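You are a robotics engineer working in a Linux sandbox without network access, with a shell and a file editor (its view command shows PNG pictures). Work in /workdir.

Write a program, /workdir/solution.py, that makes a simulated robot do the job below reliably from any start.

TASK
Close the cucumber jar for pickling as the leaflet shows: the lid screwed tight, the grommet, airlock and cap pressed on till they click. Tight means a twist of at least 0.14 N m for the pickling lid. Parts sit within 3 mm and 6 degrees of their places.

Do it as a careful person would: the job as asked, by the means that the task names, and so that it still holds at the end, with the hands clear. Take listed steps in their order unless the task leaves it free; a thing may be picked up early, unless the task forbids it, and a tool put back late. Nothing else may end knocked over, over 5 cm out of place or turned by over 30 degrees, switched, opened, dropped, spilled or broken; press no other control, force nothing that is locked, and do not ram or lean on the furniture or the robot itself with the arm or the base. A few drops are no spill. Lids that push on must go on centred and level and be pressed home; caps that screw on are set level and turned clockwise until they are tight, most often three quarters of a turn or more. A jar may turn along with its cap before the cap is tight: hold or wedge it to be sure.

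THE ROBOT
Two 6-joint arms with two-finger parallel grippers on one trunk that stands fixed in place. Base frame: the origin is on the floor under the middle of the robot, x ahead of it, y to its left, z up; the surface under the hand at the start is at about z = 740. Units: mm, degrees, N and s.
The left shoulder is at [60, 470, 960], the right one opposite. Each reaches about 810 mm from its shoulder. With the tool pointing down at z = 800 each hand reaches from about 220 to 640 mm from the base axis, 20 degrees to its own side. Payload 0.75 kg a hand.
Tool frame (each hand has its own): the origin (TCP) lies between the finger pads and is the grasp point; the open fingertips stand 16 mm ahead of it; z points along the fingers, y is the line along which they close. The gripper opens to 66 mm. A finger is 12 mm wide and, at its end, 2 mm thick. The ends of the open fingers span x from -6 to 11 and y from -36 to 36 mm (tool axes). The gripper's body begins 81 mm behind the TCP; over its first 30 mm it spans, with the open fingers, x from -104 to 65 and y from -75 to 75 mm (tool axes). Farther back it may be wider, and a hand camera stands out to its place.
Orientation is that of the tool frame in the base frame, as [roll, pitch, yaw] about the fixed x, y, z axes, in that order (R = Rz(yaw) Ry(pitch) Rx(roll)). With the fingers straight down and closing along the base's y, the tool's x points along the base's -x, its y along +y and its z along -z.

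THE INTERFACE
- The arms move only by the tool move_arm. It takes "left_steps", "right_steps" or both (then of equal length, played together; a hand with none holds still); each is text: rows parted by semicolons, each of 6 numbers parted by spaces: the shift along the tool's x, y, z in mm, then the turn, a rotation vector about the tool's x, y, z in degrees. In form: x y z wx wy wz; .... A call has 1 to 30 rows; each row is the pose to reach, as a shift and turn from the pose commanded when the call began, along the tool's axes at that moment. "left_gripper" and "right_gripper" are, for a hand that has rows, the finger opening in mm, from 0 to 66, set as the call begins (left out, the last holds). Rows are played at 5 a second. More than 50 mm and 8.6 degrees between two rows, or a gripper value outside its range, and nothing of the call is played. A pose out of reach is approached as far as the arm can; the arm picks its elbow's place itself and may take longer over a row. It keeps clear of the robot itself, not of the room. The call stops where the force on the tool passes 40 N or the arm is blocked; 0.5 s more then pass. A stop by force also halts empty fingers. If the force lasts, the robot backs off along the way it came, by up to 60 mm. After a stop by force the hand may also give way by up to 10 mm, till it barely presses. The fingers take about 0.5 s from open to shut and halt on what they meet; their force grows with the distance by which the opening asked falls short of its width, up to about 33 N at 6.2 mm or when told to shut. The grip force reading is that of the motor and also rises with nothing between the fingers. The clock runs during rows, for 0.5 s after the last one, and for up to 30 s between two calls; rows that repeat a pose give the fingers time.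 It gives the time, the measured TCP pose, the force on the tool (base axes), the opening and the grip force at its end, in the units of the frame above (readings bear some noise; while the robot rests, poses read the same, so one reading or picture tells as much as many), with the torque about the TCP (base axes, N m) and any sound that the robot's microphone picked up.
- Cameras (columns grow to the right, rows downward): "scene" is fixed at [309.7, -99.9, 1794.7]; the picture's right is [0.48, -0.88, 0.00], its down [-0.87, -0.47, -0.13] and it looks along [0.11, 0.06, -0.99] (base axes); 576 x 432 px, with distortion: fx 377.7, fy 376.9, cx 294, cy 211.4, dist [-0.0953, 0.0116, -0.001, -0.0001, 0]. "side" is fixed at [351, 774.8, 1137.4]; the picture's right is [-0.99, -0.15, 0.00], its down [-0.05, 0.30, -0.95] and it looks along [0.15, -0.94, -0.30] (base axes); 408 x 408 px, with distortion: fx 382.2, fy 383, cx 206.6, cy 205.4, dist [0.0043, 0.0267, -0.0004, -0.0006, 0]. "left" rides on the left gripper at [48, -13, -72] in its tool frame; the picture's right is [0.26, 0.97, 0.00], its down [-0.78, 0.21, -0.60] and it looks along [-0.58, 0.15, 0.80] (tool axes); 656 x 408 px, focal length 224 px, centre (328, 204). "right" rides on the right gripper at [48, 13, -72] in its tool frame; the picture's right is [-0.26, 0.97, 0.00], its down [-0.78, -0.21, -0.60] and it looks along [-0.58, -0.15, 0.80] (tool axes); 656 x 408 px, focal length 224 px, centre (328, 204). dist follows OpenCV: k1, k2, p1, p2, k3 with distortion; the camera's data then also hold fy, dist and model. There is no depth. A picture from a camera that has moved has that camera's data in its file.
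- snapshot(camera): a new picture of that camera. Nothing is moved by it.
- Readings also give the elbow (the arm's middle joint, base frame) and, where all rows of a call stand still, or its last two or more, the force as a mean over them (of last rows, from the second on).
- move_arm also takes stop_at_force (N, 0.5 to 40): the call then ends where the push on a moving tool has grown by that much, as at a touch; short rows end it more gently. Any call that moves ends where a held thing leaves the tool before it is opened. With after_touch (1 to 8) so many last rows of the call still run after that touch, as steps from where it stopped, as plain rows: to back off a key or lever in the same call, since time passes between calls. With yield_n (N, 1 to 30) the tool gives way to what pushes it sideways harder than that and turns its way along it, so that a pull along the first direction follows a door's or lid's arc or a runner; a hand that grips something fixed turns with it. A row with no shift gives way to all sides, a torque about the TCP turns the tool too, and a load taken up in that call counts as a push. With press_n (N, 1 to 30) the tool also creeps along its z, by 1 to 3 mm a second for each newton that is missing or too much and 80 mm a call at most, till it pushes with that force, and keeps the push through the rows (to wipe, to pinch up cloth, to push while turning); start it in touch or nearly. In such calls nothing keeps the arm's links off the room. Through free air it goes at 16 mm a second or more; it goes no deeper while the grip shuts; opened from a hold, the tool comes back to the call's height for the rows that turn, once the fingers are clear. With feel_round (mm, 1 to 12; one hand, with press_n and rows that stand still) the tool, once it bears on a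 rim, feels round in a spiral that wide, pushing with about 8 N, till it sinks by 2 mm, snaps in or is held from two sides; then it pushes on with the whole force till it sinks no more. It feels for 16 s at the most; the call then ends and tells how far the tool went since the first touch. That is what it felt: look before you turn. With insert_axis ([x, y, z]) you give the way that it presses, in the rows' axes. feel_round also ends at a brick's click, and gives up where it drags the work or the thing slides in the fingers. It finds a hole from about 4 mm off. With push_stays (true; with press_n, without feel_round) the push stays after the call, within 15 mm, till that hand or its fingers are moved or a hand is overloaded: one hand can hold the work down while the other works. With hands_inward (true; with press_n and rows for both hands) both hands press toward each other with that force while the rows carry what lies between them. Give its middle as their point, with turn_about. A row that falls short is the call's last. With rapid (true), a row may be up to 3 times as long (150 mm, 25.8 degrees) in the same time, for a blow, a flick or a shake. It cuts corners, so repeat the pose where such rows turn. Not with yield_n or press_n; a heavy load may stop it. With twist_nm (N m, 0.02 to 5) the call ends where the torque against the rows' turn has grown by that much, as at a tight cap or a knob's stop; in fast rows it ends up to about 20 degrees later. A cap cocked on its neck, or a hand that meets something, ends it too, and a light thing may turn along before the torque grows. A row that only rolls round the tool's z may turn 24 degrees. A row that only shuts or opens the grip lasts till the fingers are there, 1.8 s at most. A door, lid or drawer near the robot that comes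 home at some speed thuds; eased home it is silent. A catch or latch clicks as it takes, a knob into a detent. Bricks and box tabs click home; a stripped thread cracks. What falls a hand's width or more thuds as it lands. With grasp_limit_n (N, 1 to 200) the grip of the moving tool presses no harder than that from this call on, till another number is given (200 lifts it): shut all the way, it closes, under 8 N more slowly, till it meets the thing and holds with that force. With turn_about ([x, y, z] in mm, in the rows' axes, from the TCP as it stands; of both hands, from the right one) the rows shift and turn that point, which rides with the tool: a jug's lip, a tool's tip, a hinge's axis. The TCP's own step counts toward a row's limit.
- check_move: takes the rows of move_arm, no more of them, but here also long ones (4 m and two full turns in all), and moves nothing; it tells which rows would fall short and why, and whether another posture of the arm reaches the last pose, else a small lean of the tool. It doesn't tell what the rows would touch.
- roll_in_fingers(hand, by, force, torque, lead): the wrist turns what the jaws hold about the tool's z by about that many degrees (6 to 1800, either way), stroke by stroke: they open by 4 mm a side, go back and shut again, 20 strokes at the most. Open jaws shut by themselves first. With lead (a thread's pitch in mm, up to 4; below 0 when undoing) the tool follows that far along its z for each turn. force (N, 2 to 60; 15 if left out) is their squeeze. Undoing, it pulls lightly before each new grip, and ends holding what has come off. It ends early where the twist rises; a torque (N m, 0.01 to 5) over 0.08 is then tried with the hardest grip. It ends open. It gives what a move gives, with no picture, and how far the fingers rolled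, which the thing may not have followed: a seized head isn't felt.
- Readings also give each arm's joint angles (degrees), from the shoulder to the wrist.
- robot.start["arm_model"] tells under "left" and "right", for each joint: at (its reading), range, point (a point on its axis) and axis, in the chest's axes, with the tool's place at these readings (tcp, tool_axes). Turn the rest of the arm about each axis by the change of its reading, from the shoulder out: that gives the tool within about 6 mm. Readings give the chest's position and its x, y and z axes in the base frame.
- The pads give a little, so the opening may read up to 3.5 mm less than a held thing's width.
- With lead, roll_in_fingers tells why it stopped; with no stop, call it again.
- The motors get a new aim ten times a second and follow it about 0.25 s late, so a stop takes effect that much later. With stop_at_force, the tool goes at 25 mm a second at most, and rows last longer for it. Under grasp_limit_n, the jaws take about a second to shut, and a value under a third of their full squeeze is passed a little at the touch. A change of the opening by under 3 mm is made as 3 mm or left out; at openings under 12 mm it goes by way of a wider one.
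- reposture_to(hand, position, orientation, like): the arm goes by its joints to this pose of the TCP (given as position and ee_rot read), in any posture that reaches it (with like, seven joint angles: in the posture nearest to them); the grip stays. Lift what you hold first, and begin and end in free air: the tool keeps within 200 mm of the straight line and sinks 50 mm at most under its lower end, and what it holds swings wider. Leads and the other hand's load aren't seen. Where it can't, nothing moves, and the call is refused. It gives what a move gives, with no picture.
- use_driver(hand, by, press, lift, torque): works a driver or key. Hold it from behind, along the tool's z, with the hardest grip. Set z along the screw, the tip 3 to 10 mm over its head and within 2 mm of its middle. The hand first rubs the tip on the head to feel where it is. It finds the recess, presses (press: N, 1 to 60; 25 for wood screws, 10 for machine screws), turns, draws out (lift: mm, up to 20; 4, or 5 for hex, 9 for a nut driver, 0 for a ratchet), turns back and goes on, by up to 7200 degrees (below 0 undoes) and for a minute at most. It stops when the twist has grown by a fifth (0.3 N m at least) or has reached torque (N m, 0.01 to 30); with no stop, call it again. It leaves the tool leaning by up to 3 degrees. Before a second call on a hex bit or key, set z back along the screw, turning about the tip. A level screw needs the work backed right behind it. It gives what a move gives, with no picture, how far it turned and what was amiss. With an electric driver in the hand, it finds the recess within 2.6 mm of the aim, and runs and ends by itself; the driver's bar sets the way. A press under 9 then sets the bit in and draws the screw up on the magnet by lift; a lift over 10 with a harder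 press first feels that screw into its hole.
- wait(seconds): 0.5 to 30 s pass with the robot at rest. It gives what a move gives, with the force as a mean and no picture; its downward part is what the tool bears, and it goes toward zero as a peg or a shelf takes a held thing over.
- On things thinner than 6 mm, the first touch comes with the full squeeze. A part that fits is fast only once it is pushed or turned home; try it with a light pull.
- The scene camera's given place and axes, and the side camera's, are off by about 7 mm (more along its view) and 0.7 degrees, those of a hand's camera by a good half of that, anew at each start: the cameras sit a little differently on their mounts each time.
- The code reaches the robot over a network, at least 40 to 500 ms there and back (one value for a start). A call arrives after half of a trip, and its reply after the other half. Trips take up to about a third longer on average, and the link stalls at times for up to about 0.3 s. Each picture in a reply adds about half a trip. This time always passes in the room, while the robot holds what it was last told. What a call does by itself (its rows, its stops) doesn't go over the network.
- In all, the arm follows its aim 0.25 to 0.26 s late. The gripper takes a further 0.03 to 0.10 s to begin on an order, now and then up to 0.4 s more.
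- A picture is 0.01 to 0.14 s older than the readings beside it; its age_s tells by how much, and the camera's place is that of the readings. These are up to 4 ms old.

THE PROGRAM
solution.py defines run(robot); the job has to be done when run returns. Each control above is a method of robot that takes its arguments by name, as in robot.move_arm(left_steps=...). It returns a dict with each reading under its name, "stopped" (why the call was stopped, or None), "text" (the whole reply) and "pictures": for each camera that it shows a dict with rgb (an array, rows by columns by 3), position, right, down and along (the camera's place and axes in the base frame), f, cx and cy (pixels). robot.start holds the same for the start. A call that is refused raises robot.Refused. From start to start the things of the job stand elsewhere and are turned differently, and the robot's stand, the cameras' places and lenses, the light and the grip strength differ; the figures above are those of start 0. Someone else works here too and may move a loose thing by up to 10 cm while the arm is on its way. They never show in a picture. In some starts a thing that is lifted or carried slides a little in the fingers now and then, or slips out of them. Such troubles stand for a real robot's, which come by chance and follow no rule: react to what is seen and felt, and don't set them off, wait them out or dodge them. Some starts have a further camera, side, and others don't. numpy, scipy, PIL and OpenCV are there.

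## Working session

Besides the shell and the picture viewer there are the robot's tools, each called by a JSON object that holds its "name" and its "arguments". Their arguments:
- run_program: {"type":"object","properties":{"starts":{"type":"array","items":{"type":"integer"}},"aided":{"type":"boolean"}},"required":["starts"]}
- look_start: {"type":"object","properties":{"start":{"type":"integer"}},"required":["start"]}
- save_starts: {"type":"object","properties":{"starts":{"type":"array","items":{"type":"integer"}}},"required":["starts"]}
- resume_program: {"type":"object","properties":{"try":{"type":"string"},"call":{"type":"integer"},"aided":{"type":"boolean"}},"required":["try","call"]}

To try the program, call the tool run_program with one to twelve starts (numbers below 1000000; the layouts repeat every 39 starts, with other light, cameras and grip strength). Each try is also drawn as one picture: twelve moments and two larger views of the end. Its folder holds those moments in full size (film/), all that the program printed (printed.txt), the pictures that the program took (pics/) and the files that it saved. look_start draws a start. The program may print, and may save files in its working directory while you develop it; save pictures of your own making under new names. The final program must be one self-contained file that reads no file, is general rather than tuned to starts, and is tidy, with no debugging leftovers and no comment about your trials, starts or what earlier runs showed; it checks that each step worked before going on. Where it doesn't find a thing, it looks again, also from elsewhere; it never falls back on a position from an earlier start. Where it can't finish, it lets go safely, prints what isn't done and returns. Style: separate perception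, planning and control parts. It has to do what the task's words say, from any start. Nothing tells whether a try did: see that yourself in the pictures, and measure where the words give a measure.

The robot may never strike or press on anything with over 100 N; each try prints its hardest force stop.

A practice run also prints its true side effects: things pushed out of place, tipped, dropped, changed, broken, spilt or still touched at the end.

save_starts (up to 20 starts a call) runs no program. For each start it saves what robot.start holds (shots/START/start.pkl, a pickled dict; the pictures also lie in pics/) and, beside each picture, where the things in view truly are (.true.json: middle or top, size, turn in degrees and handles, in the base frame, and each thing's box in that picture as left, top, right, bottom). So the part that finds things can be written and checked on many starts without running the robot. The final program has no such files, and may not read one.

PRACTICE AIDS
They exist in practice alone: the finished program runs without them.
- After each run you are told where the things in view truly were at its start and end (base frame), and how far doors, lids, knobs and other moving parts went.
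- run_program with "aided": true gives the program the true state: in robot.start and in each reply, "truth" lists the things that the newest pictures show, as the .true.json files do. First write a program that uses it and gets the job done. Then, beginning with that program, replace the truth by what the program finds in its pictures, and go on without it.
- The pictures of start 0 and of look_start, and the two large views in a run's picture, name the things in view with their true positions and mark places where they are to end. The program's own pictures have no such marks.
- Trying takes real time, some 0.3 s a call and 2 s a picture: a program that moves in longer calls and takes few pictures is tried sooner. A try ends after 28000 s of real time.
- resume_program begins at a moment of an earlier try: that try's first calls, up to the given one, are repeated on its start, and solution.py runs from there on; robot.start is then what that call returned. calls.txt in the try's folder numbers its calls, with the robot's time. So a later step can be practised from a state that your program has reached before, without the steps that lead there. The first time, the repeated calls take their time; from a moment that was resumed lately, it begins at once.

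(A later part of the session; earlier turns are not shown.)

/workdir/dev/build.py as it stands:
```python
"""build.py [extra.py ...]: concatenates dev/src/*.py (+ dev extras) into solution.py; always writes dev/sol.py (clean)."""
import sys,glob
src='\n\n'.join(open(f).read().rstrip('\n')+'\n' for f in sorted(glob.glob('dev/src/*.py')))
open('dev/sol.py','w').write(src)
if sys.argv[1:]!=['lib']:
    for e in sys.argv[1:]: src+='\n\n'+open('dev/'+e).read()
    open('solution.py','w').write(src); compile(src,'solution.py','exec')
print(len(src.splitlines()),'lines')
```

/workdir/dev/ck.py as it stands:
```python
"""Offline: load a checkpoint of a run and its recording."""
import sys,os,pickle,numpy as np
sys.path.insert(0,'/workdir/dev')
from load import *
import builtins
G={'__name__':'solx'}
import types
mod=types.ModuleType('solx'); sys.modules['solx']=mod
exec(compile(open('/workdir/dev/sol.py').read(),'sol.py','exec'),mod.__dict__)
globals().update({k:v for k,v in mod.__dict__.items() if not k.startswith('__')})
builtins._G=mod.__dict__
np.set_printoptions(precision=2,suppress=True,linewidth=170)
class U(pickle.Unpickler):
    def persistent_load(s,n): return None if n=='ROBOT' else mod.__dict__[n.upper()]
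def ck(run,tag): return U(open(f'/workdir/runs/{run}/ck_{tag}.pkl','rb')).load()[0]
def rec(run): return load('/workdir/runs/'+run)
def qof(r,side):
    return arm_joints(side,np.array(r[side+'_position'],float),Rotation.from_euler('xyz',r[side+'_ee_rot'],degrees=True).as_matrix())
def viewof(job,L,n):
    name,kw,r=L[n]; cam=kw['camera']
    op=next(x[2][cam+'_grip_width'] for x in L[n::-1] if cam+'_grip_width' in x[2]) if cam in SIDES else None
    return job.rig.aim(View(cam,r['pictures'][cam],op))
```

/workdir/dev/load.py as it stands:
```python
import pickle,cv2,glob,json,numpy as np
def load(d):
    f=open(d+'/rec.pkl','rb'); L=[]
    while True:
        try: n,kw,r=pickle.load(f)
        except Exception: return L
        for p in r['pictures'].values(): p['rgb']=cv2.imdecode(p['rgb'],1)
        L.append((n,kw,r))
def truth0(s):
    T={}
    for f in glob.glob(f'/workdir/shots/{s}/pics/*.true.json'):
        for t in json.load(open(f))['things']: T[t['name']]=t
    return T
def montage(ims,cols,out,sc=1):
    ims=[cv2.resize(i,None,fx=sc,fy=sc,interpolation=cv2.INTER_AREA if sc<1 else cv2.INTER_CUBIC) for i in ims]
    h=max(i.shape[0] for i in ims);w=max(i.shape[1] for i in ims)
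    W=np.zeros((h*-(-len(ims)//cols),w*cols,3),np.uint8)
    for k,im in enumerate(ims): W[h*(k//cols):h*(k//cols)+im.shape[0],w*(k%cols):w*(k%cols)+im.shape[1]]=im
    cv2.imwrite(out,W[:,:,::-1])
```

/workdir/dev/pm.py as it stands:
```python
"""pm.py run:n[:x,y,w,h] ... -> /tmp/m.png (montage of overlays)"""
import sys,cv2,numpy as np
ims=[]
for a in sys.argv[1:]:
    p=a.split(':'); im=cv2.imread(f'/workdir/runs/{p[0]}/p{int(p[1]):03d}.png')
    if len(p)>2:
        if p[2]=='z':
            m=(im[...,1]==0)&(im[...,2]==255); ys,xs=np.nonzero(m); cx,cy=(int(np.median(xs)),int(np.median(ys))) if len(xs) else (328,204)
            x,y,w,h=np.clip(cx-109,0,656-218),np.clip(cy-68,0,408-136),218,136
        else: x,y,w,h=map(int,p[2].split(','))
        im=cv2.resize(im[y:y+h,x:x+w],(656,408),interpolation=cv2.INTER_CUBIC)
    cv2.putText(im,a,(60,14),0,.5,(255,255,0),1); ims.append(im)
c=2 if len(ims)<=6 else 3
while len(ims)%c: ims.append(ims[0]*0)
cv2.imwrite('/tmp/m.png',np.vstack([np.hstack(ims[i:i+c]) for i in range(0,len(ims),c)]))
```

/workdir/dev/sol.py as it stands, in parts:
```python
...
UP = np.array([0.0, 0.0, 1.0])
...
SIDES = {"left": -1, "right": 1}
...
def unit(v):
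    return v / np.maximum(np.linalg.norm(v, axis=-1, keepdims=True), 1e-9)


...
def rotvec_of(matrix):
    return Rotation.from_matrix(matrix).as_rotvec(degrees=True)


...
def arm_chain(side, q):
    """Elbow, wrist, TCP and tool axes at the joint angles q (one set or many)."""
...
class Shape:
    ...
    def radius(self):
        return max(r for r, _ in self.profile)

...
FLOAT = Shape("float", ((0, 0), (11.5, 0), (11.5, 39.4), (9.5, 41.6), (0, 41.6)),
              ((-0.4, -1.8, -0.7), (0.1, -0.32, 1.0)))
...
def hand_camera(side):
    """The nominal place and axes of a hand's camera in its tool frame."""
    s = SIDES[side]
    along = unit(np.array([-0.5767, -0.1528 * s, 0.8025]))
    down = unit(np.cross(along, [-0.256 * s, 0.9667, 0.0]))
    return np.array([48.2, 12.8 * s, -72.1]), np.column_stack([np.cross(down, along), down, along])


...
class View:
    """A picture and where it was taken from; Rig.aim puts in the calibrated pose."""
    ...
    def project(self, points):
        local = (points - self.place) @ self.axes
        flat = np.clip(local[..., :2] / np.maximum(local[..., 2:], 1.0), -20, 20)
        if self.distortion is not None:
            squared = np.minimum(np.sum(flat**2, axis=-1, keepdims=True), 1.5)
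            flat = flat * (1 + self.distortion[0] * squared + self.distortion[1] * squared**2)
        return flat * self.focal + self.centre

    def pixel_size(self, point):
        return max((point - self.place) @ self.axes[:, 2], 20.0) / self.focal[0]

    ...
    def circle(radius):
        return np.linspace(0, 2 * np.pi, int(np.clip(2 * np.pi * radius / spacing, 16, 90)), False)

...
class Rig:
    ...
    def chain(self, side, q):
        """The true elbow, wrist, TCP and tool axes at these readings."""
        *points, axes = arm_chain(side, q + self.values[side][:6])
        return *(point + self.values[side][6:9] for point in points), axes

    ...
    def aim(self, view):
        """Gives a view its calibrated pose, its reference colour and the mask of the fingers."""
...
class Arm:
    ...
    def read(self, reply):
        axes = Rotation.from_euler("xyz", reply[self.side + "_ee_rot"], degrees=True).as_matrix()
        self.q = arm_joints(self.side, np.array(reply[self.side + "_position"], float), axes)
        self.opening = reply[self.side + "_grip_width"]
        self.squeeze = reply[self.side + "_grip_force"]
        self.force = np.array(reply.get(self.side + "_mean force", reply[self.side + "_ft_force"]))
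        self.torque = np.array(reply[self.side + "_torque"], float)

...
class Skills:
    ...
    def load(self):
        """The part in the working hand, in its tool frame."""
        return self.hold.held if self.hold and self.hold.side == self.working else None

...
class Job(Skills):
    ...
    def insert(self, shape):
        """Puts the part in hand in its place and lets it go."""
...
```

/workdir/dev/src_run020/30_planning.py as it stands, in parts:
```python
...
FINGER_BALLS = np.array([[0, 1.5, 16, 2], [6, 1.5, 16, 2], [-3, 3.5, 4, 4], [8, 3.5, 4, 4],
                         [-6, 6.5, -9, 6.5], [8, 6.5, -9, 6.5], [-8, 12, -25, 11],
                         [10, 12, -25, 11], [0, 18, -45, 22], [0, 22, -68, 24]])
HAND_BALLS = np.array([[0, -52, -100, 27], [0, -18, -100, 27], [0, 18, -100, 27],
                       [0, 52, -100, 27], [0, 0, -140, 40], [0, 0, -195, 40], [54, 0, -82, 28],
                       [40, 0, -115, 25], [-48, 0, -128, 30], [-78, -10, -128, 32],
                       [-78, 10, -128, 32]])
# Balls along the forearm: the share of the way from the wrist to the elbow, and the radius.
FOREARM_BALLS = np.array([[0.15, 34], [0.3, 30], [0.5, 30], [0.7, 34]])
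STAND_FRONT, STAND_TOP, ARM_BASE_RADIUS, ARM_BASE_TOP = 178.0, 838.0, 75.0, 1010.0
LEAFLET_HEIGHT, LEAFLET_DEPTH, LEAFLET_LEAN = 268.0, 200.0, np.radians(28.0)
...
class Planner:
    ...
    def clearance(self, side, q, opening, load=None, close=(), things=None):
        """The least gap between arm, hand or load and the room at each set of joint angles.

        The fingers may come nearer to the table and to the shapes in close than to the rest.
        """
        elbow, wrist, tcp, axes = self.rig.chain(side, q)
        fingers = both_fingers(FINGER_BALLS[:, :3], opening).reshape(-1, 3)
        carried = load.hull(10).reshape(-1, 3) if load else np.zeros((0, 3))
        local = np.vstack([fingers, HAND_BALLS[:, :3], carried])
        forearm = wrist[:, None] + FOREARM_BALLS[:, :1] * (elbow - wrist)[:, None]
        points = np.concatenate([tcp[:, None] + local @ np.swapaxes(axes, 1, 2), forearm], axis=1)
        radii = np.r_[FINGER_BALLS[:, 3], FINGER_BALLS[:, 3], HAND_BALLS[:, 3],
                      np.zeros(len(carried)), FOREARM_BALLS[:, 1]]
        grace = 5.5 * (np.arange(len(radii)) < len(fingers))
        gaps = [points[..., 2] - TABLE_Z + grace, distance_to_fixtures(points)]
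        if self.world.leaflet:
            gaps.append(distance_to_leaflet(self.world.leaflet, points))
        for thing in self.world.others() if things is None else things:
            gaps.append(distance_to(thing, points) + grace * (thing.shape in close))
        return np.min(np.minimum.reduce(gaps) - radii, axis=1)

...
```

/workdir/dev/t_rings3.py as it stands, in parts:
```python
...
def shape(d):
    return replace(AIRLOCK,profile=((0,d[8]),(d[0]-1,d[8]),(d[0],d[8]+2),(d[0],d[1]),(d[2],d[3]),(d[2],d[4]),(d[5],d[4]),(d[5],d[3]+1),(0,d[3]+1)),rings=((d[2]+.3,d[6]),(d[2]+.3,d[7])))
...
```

```bash
cd /workdir && awk '$1>=19 && $1<=40' runs/020_start7/log.txt | cut -c1-150; python3 dev/pm.py 020_start7:23:z 020_start7:27:z 020_start7:29:z 020_start0:157:z
```

```text
 19  27.7     fit p19 jar 0.78/1.00/0.70 d [ 0.7 -0.1 -1. ] 0.0 deg foot [494.8 -51.2 739. ] 
 19  27.7 CHECKPOINT press call 19
 19  27.7 PICK press right tilt 18 head 70 cost 0.9 [261.3  69.7 759.2]
 20  30.9   mv r 10 p [263.   61.9 834.8] F [-0.8 -1.3  0.5] tz 0.0 g 26.0 0.0  
 21  30.9     fit p21 press 0.78/1.00/0.93 d [-1.2  1.7  1.9] 0.0 deg foot [260.2  71.4 741.9] 
 21  30.9     fit p21 press 0.81/1.00/0.93 d [-0.2 -0.1  0.6] 0.0 deg foot [260.5  69.9 740.6] 
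 22  32.7   mv r 3 p [263.7  63.3 786. ] F [-0.3  0.7  0.8] tz -0.03 g 26.0 0.1  
 23  32.7     fit p23 press 0.84/0.89/0.95 d [ 0.  -0.7  0.6] 0.0 deg foot [260.5  69.2 741.1] 
 24  34.3   mv r 2 p [265.   65.1 778.6] F [0.7 0.4 1.4] tz -0.02 g 26.0 0.1  
 24  34.3     off [ 0.5 -0.4 -1.1]
 25  36.1   mv r 4 p [266.1  65.1 778.5] F [0.3 0.4 2.2] tz -0.04 g 12.7 22.4  
 25  36.1 HELD [-0.   0.  -1.2] [-0.32  0.   -0.95]
 26  37.8   mv r 4 p [267.4  62.4 831.5] F [ 1.5  2.5 -3.2] tz 0.02 g 12.7 22.8  
 27  37.8     fit p27 press 0.97/0.56/0.96 d [0.4 2.7 2.4] 1.2 deg foot [263.9  68.6 796.4] 
 27  37.8 SLID [-3.3  0.5 -1.5] 1.2 deg
 27  37.8 INSERT
 28  40.4   mv r 8 p [420.2  15.2 997.1] F [-4.3 -6.9 -2. ] tz 0.05 g 12.7 23.0  
 29  40.4     fit p29 press 0.99/0.56/0.97 d [-1.2 -1.7 -2.1] 0.6 deg foot [418.7  20.9 959.4] 
 29  40.4 SLID [ 2.6 -0.3  1.4] 0.6 deg
 29  40.4     fit p29 jar 0.78/0.87/0.63 d [ 0.3 -0.5 -1. ] 0.0 deg foot [495.2 -51.8 738. ] 
 30  42.4   mv r 5 p [496.1 -54.5 954.2] F [6.8 6.3 0.3] tz -0.05 g 12.7 22.2  
 31  43.5   mv r 2 p [495.6 -54.8 951.9] F [5.9 6.2 1.3] tz -0.07 g 12.7 22.5  
 32  43.5     fit p32 press 0.93/0.56/1.00 d [ 0.   0.1 -0.4] 0.1 deg foot [494.8 -50.1 913.9] 
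 33  44.8   mv r 2 p [496.6 -55.6 950.9] F [6.1 5.7 1.1] tz 0.05 g 12.7 23.4  
 33  44.8     off [ 0.7 -0.4 51.3]
 34  45.9   mv r 2 p [495.1 -55.9 943.7] F [6.5 6.5 0.5] tz 0.07 g 12.7 22.6  
 34  45.9     off [-0.9 -0.7 44.1]
 35  47.0   mv r 2 p [495.1 -55.9 943.8] F [5.3 6.7 0.5] tz 0.03 g 12.7 22.9  
 35  47.0     off [-1.  -0.7 44.2]
 36  48.0   mv r 2 p [495.1 -55.9 944. ] F [4.5 3.5 0.9] tz 0.1 g 12.7 22.8  
 36  48.0     off [-1.  -0.7 44.4]
 37  49.0   mv r 2 p [495.2 -55.9 944.2] F [ 2.1  1.  -1.8] tz 0.08 g 12.7 22.9  
 37  49.0     off [-0.9 -0.7 44.6]
 38  50.1   mv r 2 p [495.4 -56.  944.6] F [ 1.8  1.8 -1.6] tz 0.06 g 12.7 22.5  
 38  50.1     off [-0.6 -0.7 45. ]
 39  51.1   mv r 2 p [496.8 -55.  944.6] F [5.2 5.1 0.5] tz 0.02 g 12.7 23.4  
 39  51.1     off [ 0.9  0.6 45. ]
 40  52.1   mv r 2 p [495.4 -56.2 941.3] F [6.6 6.7 0.4] tz 0.02 g 12.7 22.9  
 40  52.1     off [-0.6 -0.8 41.7]
```

View /tmp/m.png

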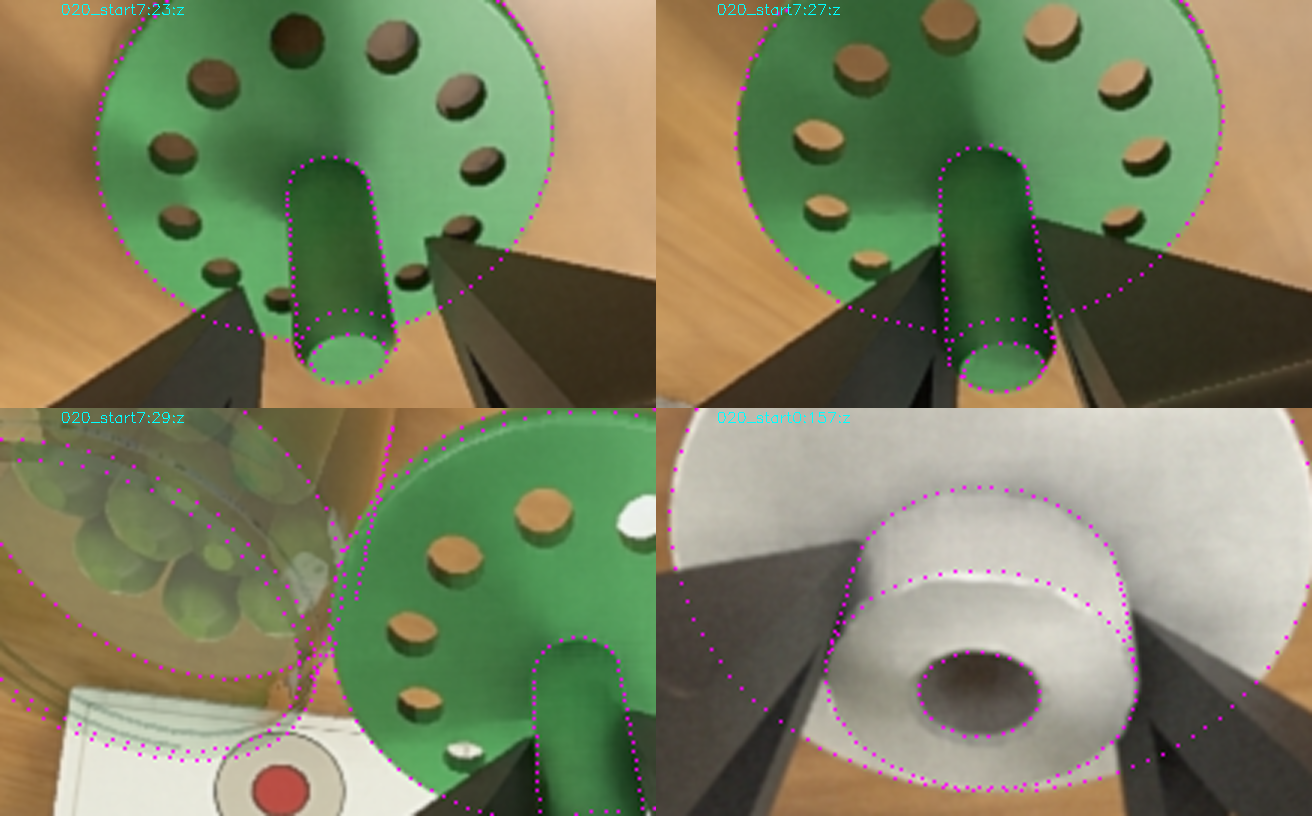

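```bash
cd /workdir && cat > /tmp/a.py <<'EOF'
import sys; sys.path.insert(0,'/workdir/dev')
from ck import *
D=[]
for k in range(8):
    L=rec(f'020_start{k}')
    for n,(name,kw,r) in enumerate(L):
        if name=='snapshot' and kw['camera'] in SIDES and L[n-1][0]=='move_arm':
            s=kw['camera']; v=View(s,r['pictures'][s],30); q=qof(L[n-1][2],s)
            d=arm_chain(s,v.q)[2]-arm_chain(s,q)[2]; D.append(np.linalg.norm(d))
            if D[-1]>1.5: print(k,n,d.round(1),(v.q-q).round(2))
print(np.percentile(D,[50,75,90,95,99]),len(D)); print(list(L[21][2]), L[21][2]['text'])
print(L[20][2]['text'])
EOF
python3 /tmp/a.py
```

```text
0 2 [-1.1  0.8 -0.9] [ 0.08 -0.18  0.38 -0.02 -0.11  0.02]
0 8 [-0.9  1.1 -0.6] [ 0.03 -0.2   0.46 -0.23 -0.14  0.01]
0 149 [-1.   0.8 -1.7] [ 0.   -0.05  0.43 -0.12 -0.23  0.06]
0 175 [ 0.1 -0.1  2. ] [-0.04 -0.36  0.29  0.06 -0.15 -0.08]
2 72 [0.1 0.5 1.7] [ 0.05 -0.02 -0.29 -0.18  0.24  0.17]
2 160 [ 0.7  0.5 -1.5] [ 0.04  0.33 -0.37 -0.13  0.03  0.16]
2 245 [-0.3  1.3 -3.5] [-0.03  0.18  0.22  0.02  0.04 -0.16]
3 187 [ 1.5 -0.2  0.7] [-0.06  0.03 -0.19  0.08 -0.04 -0.19]
4 69 [-0.   0.8 -1.4] [-0.09  0.2   0.11  0.13 -0.25 -0.21]
4 302 [-0.3 -0.   1.8] [ 0.05 -0.05 -0.28 -0.05  0.16  0.08]
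6 21 [-0.  -1.3 -1.1] [-0.05 -0.02  0.25 -0.    0.06 -0.11]
6 280 [1.9 0.4 4.3] [-0.06 -0.07 -0.62 -0.04  0.08 -0.09]
6 282 [-1.6 -1.4 -1.4] [-0.03 -0.28  0.8   0.01 -0.18 -0.16]
7 2 [ 1.5 -0.4 -3.2] [-0.26  0.19  0.38  0.18 -0.64 -0.24]
7 5 [ 1.4 -1.3 -3.7] [ 0.04  0.42  0.02 -0.01 -0.39 -0.08]
7 8 [ 2.2  0.4 -3.3] [-0.19  0.39  0.05  0.01 -0.43 -0.04]
7 11 [ 1.5 -2.8 -3. ] [ 0.51  0.38  0.23 -0.05 -0.7   0.45]
7 14 [ 0.2 -2.1 -3.6] [ 0.26  0.37  0.3   0.1  -0.54  0.2 ]
7 27 [0.5 1.5 2.7] [-0.03 -0.23 -0.03  0.15 -0.28 -0.08]
7 77 [ 0.3  2.3 -2.3] [-0.27  0.07  0.51 -0.27 -0.69  0.11]
7 80 [ 0.6  2.8 -1.7] [-0.35  0.07  0.42 -0.31 -0.54  0.09]
7 84 [ 0.5  3.1 -1.1] [-0.36 -0.09  0.5  -0.23 -0.43  0.04]
7 86 [ 2.8 -2.7 -1.2] [-0.1   1.37 -2.25  0.07  0.88 -0.18]
7 89 [ 2.7 -2.5 -1.6] [-0.02  1.31 -2.15 -0.06  0.83  0.09]
7 100 [ 2.8 -2.9 -1.3] [-0.05  1.26 -2.13  0.14  0.81 -0.05]
7 106 [ 2.6 -2.5 -1.9] [-0.04  1.13 -1.69  0.    0.6  -0.02]
7 108 [ 2.4  1.4 -2.4] [-0.31  0.3  -0.07 -0.03 -0.36 -0.14]
7 111 [ 2.9  1.9 -1.9] [-0.38  0.27 -0.08 -0.22 -0.37 -0.07]
7 115 [ 2.5  1.7 -1.7] [-0.33  0.26 -0.13 -0.1  -0.22 -0.13]
7 117 [ 1.7 -3.6 -1.6] [ 0.08  1.19 -1.79 -0.13  0.45  0.26]
7 120 [ 2.8 -2.8 -1.7] [-0.05  1.4  -2.29  0.08  0.87 -0.1 ]
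7 126 [ 2.8 -2.8 -1.5] [-0.03  1.38 -2.29 -0.03  0.87  0.01]
7 130 [ 2.9 -1.9 -1.8] [-0.04  1.2  -1.85 -0.21  0.76  0.07]
7 245 [ 1.  -1.2 -4. ] [-0.07  0.74 -0.69  0.04 -0.09 -0.01]
7 248 [ 0.7 -1.5 -3.9] [-0.02  0.85 -0.93  0.    0.08 -0.  ]
7 255 [ 0.8 -1.1 -3.7] [-0.04  0.72 -0.68 -0.02 -0.03 -0.02]
7 257 [ 3.2 -2.  -1.9] [-0.14  0.97 -1.26  0.1   0.21 -0.17]
7 260 [ 3.3 -2.  -0.4] [-0.15  0.92 -1.53  0.57  0.51 -0.74]
7 270 [ 3.3 -2.  -0.1] [-0.16  0.83 -1.47  0.88  0.44 -0.99]
7 278 [ 3.1 -3.1 -0.6] [-0.16  1.59 -2.69  0.44  0.74 -0.61]
[0.78 0.99 1.28 3.33 4.3 ] 522
['stopped', 'text', 'taken', 'pictures'] taken
time_s: 30.9
left_position: [298.2, 539.1, 1113.2]
left_ee_rot: [179.8, 0.2, 170.0]
left_ft_force: [1.6, -0.4, 0.7]
left_torque: [-0.01, 0.02, 0.04]
left_grip_width: 66.0
left_grip_force: 0.0
left_joint angles: [-16.1, -20.4, 0.0, 100.6, -0.1, 99.5, -26.2]
left_elbow: [13.0, 457.0, 1261.9]
right_position: [263.0, 61.9, 834.8]
right_ee_rot: [-179.9, 16.6, -109.0]
right_ft_force: [-0.8, -1.3, 0.5]
right_torque: [-0.08, -0.05, 0.0]
right_grip_width: 26.0
right_grip_force: 0.0
right_joint angles: [68.9, 40.3, 0.0, 74.2, 0.7, 49.0, -2.6]
right_elbow: [146.1, -247.0, 1150.0]
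right joints allow a turn about the tool's z of: [170.0, -170.0]
chest position: [-0.1, -0.1, 960.0]
chest axes: [[1.0, 0.0, 0.0], [0.0, 1.0, 0.0], [0.0, 0.0, 1.0]]
```

```bash
cd /workdir && cat > /tmp/a.py <<'EOF'
import sys; sys.path.insert(0,'/workdir/dev')
from ck import *
def mount(r,pic,s):
    R=Rotation.from_euler('xyz',r[s+'_ee_rot'],degrees=True).as_matrix(); p=np.array(r[s+'_position'])
    C=np.column_stack([pic['right'],pic['down'],pic['along']]); pl,ax=hand_camera(s)
    return (np.array(pic['position'])-p)@R-pl, rotvec_of(Rotation.from_matrix(R.T@C).as_matrix()@ax.T)
for k in range(0,39):
    d=pickle.load(open(f'/workdir/shots/{k}/start.pkl','rb'))
    o=[mount(d,d['pictures'][s],s) for s in SIDES]
    if k<10 or max(np.abs(x[0]).max() for x in o)>.5: print(k,*[f'{a.round(1)} {b.round(2)}' for a,b in o],[d['pictures'][s]['f'] for s in SIDES])
L=rec('020_start7')
for n,(name,kw,r) in enumerate(L[:140]):
    if name=='snapshot' and kw['camera'] in SIDES and L[n-1][0]=='move_arm':
        s=kw['camera']; print(n,s,*[x.round(1) for x in mount(L[n-1][2],r['pictures'][s],s)], r['pictures'][s].get('age_s'))
EOF
python3 /tmp/a.py
```

```text
0 [0.6 0.5 0.8] [-0.12  0.03 -0.02] [ 0.4 -0.3 -0.4] [-0.1  -0.    0.01] [223.9, 223.9]
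1 [0.4 0.  0.4] [ 0.12 -0.02 -0.05] [ 0.4 -0.4 -0.5] [ 0.09 -0.03 -0.01] [223.9, 223.9]
2 [-0.5  0.2  0.3] [ 0.06 -0.07  0.09] [ 0.2  0.5 -0.5] [ 0.06 -0.1   0.02] [223.9, 223.9]
3 [ 0.  -0.8  0.4] [ 0.05 -0.08 -0.07] [-0.2 -0.1 -0.6] [-0.02 -0.07 -0.08] [223.9, 223.9]
4 [-0.3  0.8  0.3] [-0.04 -0.06  0.01] [ 0.3  0.1 -0.5] [-0.09 -0.02  0.02] [223.9, 223.9]
5 [-0.2 -0.1  0. ] [ 0.09  0.01 -0.01] [-0.3 -0.  -0.7] [ 0.04  0.03 -0.  ] [223.9, 223.9]
6 [ 0.9 -0.1  0.4] [-0.01 -0.09  0.02] [-0.2 -0.  -0.4] [-0.05  0.02 -0.  ] [223.9, 223.9]
7 [-1.9  0.3  3.3] [ 0.05 -0.04 -0.06] [-0.2  0.2 -0.4] [ 0.01  0.02 -0.06] [223.9, 223.9]
8 [-0.4 -0.3  0.2] [ 0.06  0.01 -0.01] [ 0.3  0.1 -0.5] [ 0.05 -0.04 -0.05] [223.9, 223.9]
9 [ 0.4 -0.   0.4] [0.07 0.01 0.05] [ 0.1 -0.1 -0.4] [0.08 0.05 0.01] [223.9, 223.9]
10 [-0.4  0.6  0.5] [-0.07 -0.05  0.01] [ 0.6  0.2 -0.6] [-0.06 -0.11  0.03] [223.9, 223.9]
11 [-0.4 -0.   0.3] [ 0.04 -0.07  0.03] [ 0.2  0.4 -0.7] [ 0.09 -0.05  0.08] [223.9, 223.9]
12 [-0.8 -0.5  0.5] [0.01 0.03 0.02] [-0.3  0.  -0.8] [-0.06  0.03  0.02] [223.9, 223.9]
13 [-0.6 -0.3  0.3] [-0.02  0.08  0.01] [0.3 0.1 0.1] [-0.04  0.02 -0.04] [223.9, 223.9]
14 [ 0.7 -0.4  0.5] [-0.06 -0.05  0.02] [-0.1 -0.3 -0.7] [-0.1   0.04 -0.07] [223.9, 223.9]
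15 [-0.1  0.6  0.2] [ 0.08 -0.09  0.08] [ 0.5  0.2 -0.7] [ 0.06 -0.07  0.11] [223.9, 223.9]
16 [0.  0.5 0.4] [-0.05 -0.03  0.04] [ 0.4  0.  -0.4] [ 0.01 -0.02  0.07] [223.9, 223.9]
17 [0.4 0.4 0.4] [-0.14  0.02  0.05] [ 0.9 -0.1 -0.6] [-0.05  0.01  0.06] [223.9, 223.9]
19 [ 1.1 -0.1  1. ] [ 0.02  0.04 -0.03] [ 0.3 -0.2 -0.7] [ 0.04  0.01 -0.02] [223.9, 223.9]
21 [-0.9  0.6  2.3] [ 0.06  0.06 -0.06] [ 0.  -0.6 -0.6] [-0.01  0.07 -0.07] [223.9, 223.9]
22 [ 0.3 -0.   0.8] [ 0.03 -0.05 -0.08] [-0.  -0.5 -0.6] [ 0.04 -0.01 -0.07] [223.9, 223.9]
23 [0.9 0.1 0.3] [-0.08  0.08 -0.05] [ 0.2 -0.5 -0.5] [-0.03  0.1  -0.08] [223.9, 223.9]
24 [ 0.5 -0.3  0.2] [-0.02 -0.   -0.05] [ 0.2 -0.5 -0.5] [-0.04 -0.1  -0.1 ] [223.9, 223.9]
25 [ 0.1 -0.6  0.1] [-0.11  0.04 -0.04] [-0.2 -0.1 -0.7] [-0.12 -0.07  0.03] [223.9, 223.9]
26 [ 0.2 -0.8  0.3] [ 0.07 -0.08 -0.08] [-0.2 -0.2 -0.5] [ 0.05 -0.01 -0.1 ] [223.9, 223.9]
27 [0.3 0.4 0.1] [ 0.04 -0.02  0.  ] [ 0.3 -0.3 -0.5] [-0.01 -0.08 -0.02] [223.9, 223.9]
28 [ 0.2 -0.4  0.3] [ 0.02  0.01 -0.06] [-0.3 -0.3 -0.8] [-0.05 -0.04 -0.1 ] [223.9, 223.9]
29 [0.  1.  0.3] [0.12 0.03 0.01] [ 0.7 -0.  -0.6] [ 0.1   0.11 -0.04] [223.9, 223.9]
30 [1.2 0.3 0.4] [0.02 0.03 0.13] [ 0.4 -0.1 -0.4] [ 0.  -0.   0.1] [223.9, 223.9]
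31 [0.4 0.4 0.5] [0.05 0.02 0.01] [ 0.1 -0.1 -0.5] [ 0.06 -0.03  0.09] [223.9, 223.9]
32 [-0.3  0.2  0.1] [-0.04  0.    0.06] [-0.2  0.4 -0.5] [0.01 0.01 0.03] [223.9, 223.9]
33 [-0.2  0.5  0.1] [-0.09 -0.04 -0.07] [ 0.3  0.1 -0.4] [-0.07 -0.03 -0.11] [223.9, 223.9]
34 [-0.3 -0.4  0.3] [-0.07 -0.09 -0.02] [-0.3  0.3 -0.6] [-0.07 -0.04 -0.06] [223.9, 223.9]
35 [-0.4  0.   0.3] [ 0.09  0.   -0.03] [ 0.1  0.5 -0.9] [ 0.07 -0.04 -0.02] [223.9, 223.9]
36 [0.  0.2 0.3] [ 0.06  0.02 -0.02] [ 0.5  0.3 -0.8] [0.02 0.03 0.01] [223.9, 223.9]
37 [-0.4  0.3  0.2] [0.   0.   0.05] [ 0.2  0.1 -0.7] [ 0.1   0.03 -0.04] [223.9, 223.9]
38 [-0.3  0.5  0.2] [-0.03  0.01  0.03] [ 0.4  0.2 -0.7] [0.01 0.05 0.04] [223.9, 223.9]
2 left [-1.9 -0.2  2.9] [ 0.2  0.1 -0.1] 0.029
5 left [-2.6  0.2  3.2] [0. 0. 0.] 0.041
8 left [-2.5  0.   3.2] [ 0.   0.  -0.1] 0.046
11 left [-2.2  0.6  3.8] [-0. -0. -0.] 0.046
14 left [-2.9 -0.1  3. ] [ 0.1  0.1 -0. ] 0.021
19 right [-0.1 -0.3  0.3] [-0.  0. -0.] 0.043
21 right [-0.1 -0.4  0. ] [-0.1  0.  -0.1] 0.037
23 right [-0.3 -0.3 -0.4] [-0. -0. -0.] 0.016
27 right [-1.6 -0.  -1.7] [-0.1 -0.5  0. ] 0.041
29 right [-0.2  0.  -0.6] [ 0.1  0.  -0. ] 0.031
32 right [-0.1 -0.  -0.3] [-0. -0. -0.] 0.02
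52 right [-0.2 -0.2 -0.8] [0.1 0.  0. ] 0.014
64 right [-0.3 -0.2 -0.3] [ 0. -0. -0.] 0.036
74 right [ 0.1 -0.1 -0.8] [-0.   0.1 -0. ] 0.032
77 left [-1.4  0.4  3. ] [ 0.1  0.  -0. ] 0.038
80 left [-1.4  0.1  3. ] [-0.  0.  0.] 0.046
84 left [-1.9  0.2  2.7] [-0.1 -0.  -0.1] 0.041
86 left [-2.5  0.4  3.2] [-0.  0. -0.] 0.031
89 left [-1.9  0.3  3.5] [-0.1 -0.  -0.1] 0.045
100 left [-2.4  0.3  3.5] [ 0.1 -0.1 -0.1] 0.021
106 left [-1.8  0.3  3.6] [-0.  0. -0.] 0.043
108 left [-1.6  0.1  3.3] [ 0.   0.  -0.1] 0.039
111 left [-1.6  0.3  3.6] [ 0. -0. -0.] 0.024
115 left [-1.4  0.1  3.2] [-0.1 -0.  -0. ] 0.028
117 left [-2.2  0.6  3.7] [-0.1 -0.1 -0. ] 0.026
120 left [-2.1  0.4  3.7] [ 0. -0.  0.] 0.042
126 left [-2.2  0.3  3.6] [-0. -0. -0.] 0.021
130 left [-1.8  0.8  3.3] [-0.2  0.1 -0. ] 0.014
133 right [-0.3 -0.4 -0.4] [ 0.  -0.1 -0. ] 0.031
```

```bash
cd /workdir
python3 - <<'EOF'
p='dev/src/30_planning.py'; s=open(p).read()
s=s.replace('''[0, 52, -100, 27], [0, 0, -140, 40], [0, 0, -195, 40], [54, 0, -82, 28],
                       [40, 0, -115, 25], [-48, 0, -128, 30], [-78, -10, -128, 32],
                       [-78, 10, -128, 32]])
# Balls along the forearm: the share of the way from the wrist to the elbow, and the radius.
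FOREARM_BALLS = np.array([[0.15, 34], [0.3, 30], [0.5, 30], [0.7, 34]])
''','''[0, 52, -100, 27], [0, 0, -130, 36], [0, 0, -158, 46], [0, 0, -197, 38],
                       [54, 0, -82, 28], [40, 0, -115, 25], [-48, 0, -128, 30],
                       [-78, -10, -128, 32], [-78, 10, -128, 32]])
# Balls round the forearm's two links: how far behind the wrist, how far to the side, radius.
FORELINK_BALLS = np.array([[25, 0, 33], [52, 0, 32], [85, 0, 32], [60, 20, 29], [80, 20, 29],
                           [98, 20, 29]])
HINDLINK_BALLS = np.array([[120, 0, 33], [150, -12, 29], [150, 12, 29], [180, -18, 29],
                           [180, 18, 29], [215, -26, 29], [215, 26, 29]])
''')
s=s.replace('''        forearm = wrist[:, None] + FOREARM_BALLS[:, :1] * (elbow - wrist)[:, None]
        points = np.concatenate([tcp[:, None] + local @ np.swapaxes(axes, 1, 2), forearm], axis=1)
        radii = np.r_[FINGER_BALLS[:, 3], FINGER_BALLS[:, 3], HAND_BALLS[:, 3],
                      np.zeros(len(carried)), FOREARM_BALLS[:, 1]]
''','''        back = unit(elbow - wrist)
        points = [tcp[:, None] + local @ np.swapaxes(axes, 1, 2)]
        for balls, pointer in ((FORELINK_BALLS, SIDES[side] * axes[..., 2]), (HINDLINK_BALLS, UP)):
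            ways = np.stack([back, unit(np.cross(pointer, back))], axis=1)
            points.append(wrist[:, None] + balls[:, :2] @ ways)
        points = np.concatenate(points, axis=1)
        radii = np.r_[FINGER_BALLS[:, 3], FINGER_BALLS[:, 3], HAND_BALLS[:, 3],
                      np.zeros(len(carried)), FORELINK_BALLS[:, 2], HINDLINK_BALLS[:, 2]]
''')
open(p,'w').write(s)
EOF
python3 dev/build.py lib
cat > /tmp/a.py <<'EOF'
import sys; sys.path.insert(0,'/workdir/dev')
from ck import *
job=ck('020_start6','float'); L=rec('020_start6')
for n in (266,268,270,271,273,274,277,281,284):
    q=qof(L[n][2],'right'); print(n,job.planner.clearance('right',q[None],30.,None,[FLOAT]).round(1))
ims=[]
for s,cam in ((0,'scene'),(9,'side'),(3,'side')):
    d=pickle.load(open(f'/workdir/shots/{s}/start.pkl','rb'))
    v=View(cam,d['pictures'][cam]); sc=4
    im=cv2.resize(np.clip(255*(d['pictures'][cam]['rgb']/255.)**.6,0,255).astype(np.uint8),None,fx=sc,fy=sc,interpolation=cv2.INTER_CUBIC); P=[]
    for side in SIDES:
        q=qof(d,side); e,w,t,ax=arm_chain(side,q); back=unit(e-w)
        B=[(t+ax@b[:3],b[3]) for b in HAND_BALLS]
        for balls,pointer in ((FORELINK_BALLS,SIDES[side]*ax[:,2]),(HINDLINK_BALLS,UP)): B+=[(w+b[0]*back+b[1]*unit(np.cross(pointer,back)),b[2]) for b in balls]
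        for c,r in B:
            uv=(v.project(c)+.5)*sc; P.append(uv); cv2.circle(im,tuple(int(a) for a in uv),int(r/v.pixel_size(c)*sc),(255,0,0) if side=='left' else (0,0,255),1)
    P=np.array(P); x0,y0=np.maximum(P.min(0)-130,0).astype(int); x1,y1=(P.max(0)+130).astype(int)
    ims.append(im[y0:min(y1,y0+850),x0:min(x1,x0+1700)])
W=max(i.shape[1] for i in ims)
cv2.imwrite('/tmp/m.png',np.vstack([np.pad(i,((0,0),(0,W-i.shape[1]),(0,0))) for i in ims[:2]])[:,:,::-1])
EOF
python3 /tmp/a.py
```

```text
2102 lines
266 [19.8]
268 [-4.3]
270 [-3.9]
271 [-4.]
273 [-2.2]
274 [-2.2]
277 [-0.6]
281 [12.5]
284 [-3.8]
```

View /tmp/m.png

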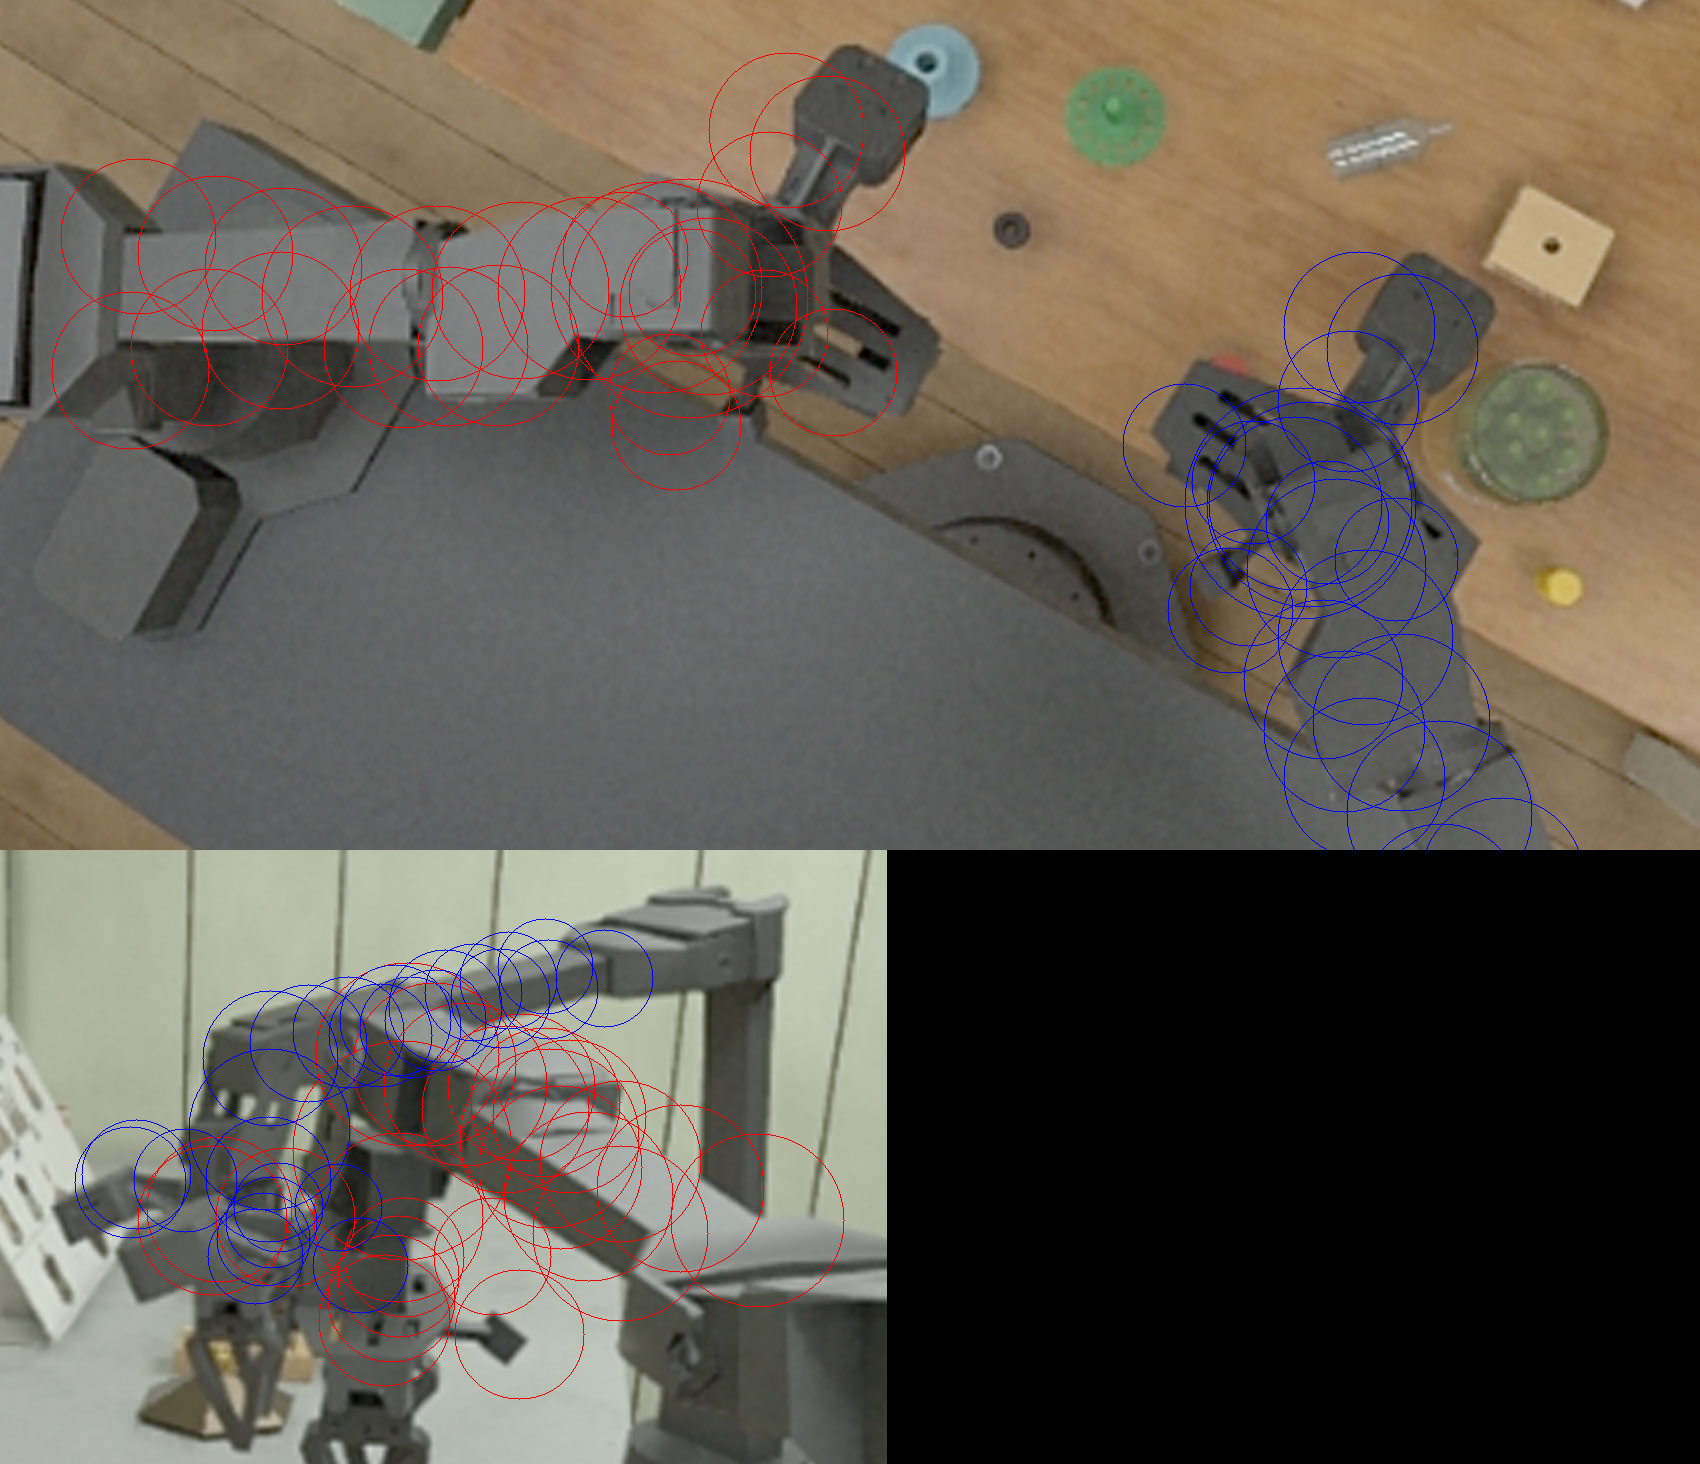

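```bash
cd /workdir && cat > /tmp/a.py <<'EOF'
import sys; sys.path.insert(0,'/workdir/dev')
from ck import *
ims=[]
for k in (0,1,4):
    job=ck(f'020_start{k}','press'); L=rec(f'020_start{k}')
    for r,pic in ((L[0][2],L[0][2]['pictures']['scene']),):
      v=job.rig.aim(View('scene',pic)); sc=5
      im=cv2.resize(np.clip(255*(pic['rgb']/255.)**.6,0,255).astype(np.uint8),None,fx=sc,fy=sc,interpolation=cv2.INTER_CUBIC)
      for side in SIDES:
        q=qof(r,side); e,w,t,ax=job.rig.chain(side,q)
        for c,rr in [(t+ax@b[:3],b[3]) for b in HAND_BALLS]:
            uv=(v.project(c)+.5)*sc; cv2.circle(im,tuple(int(a) for a in uv),int(rr/v.pixel_size(c)*sc),(255,0,0),1)
        box=np.array([[-104,-21,-108],[-104,21,-108],[-62,21,-128],[-62,-21,-128]]); cv2.polylines(im,[((v.project(t+box@ax.T)+.5)*sc).astype(np.int32)],True,(0,255,0),1)
        x,y=((v.project(t+ax@[-20,0,-120])+.5)*sc).astype(int); ims.append(im[max(y-280,0):y+280,max(x-280,0):x+280])
montage(ims,3,'/tmp/m.png')
EOF
python3 /tmp/a.py
```

```text
(no output)
```

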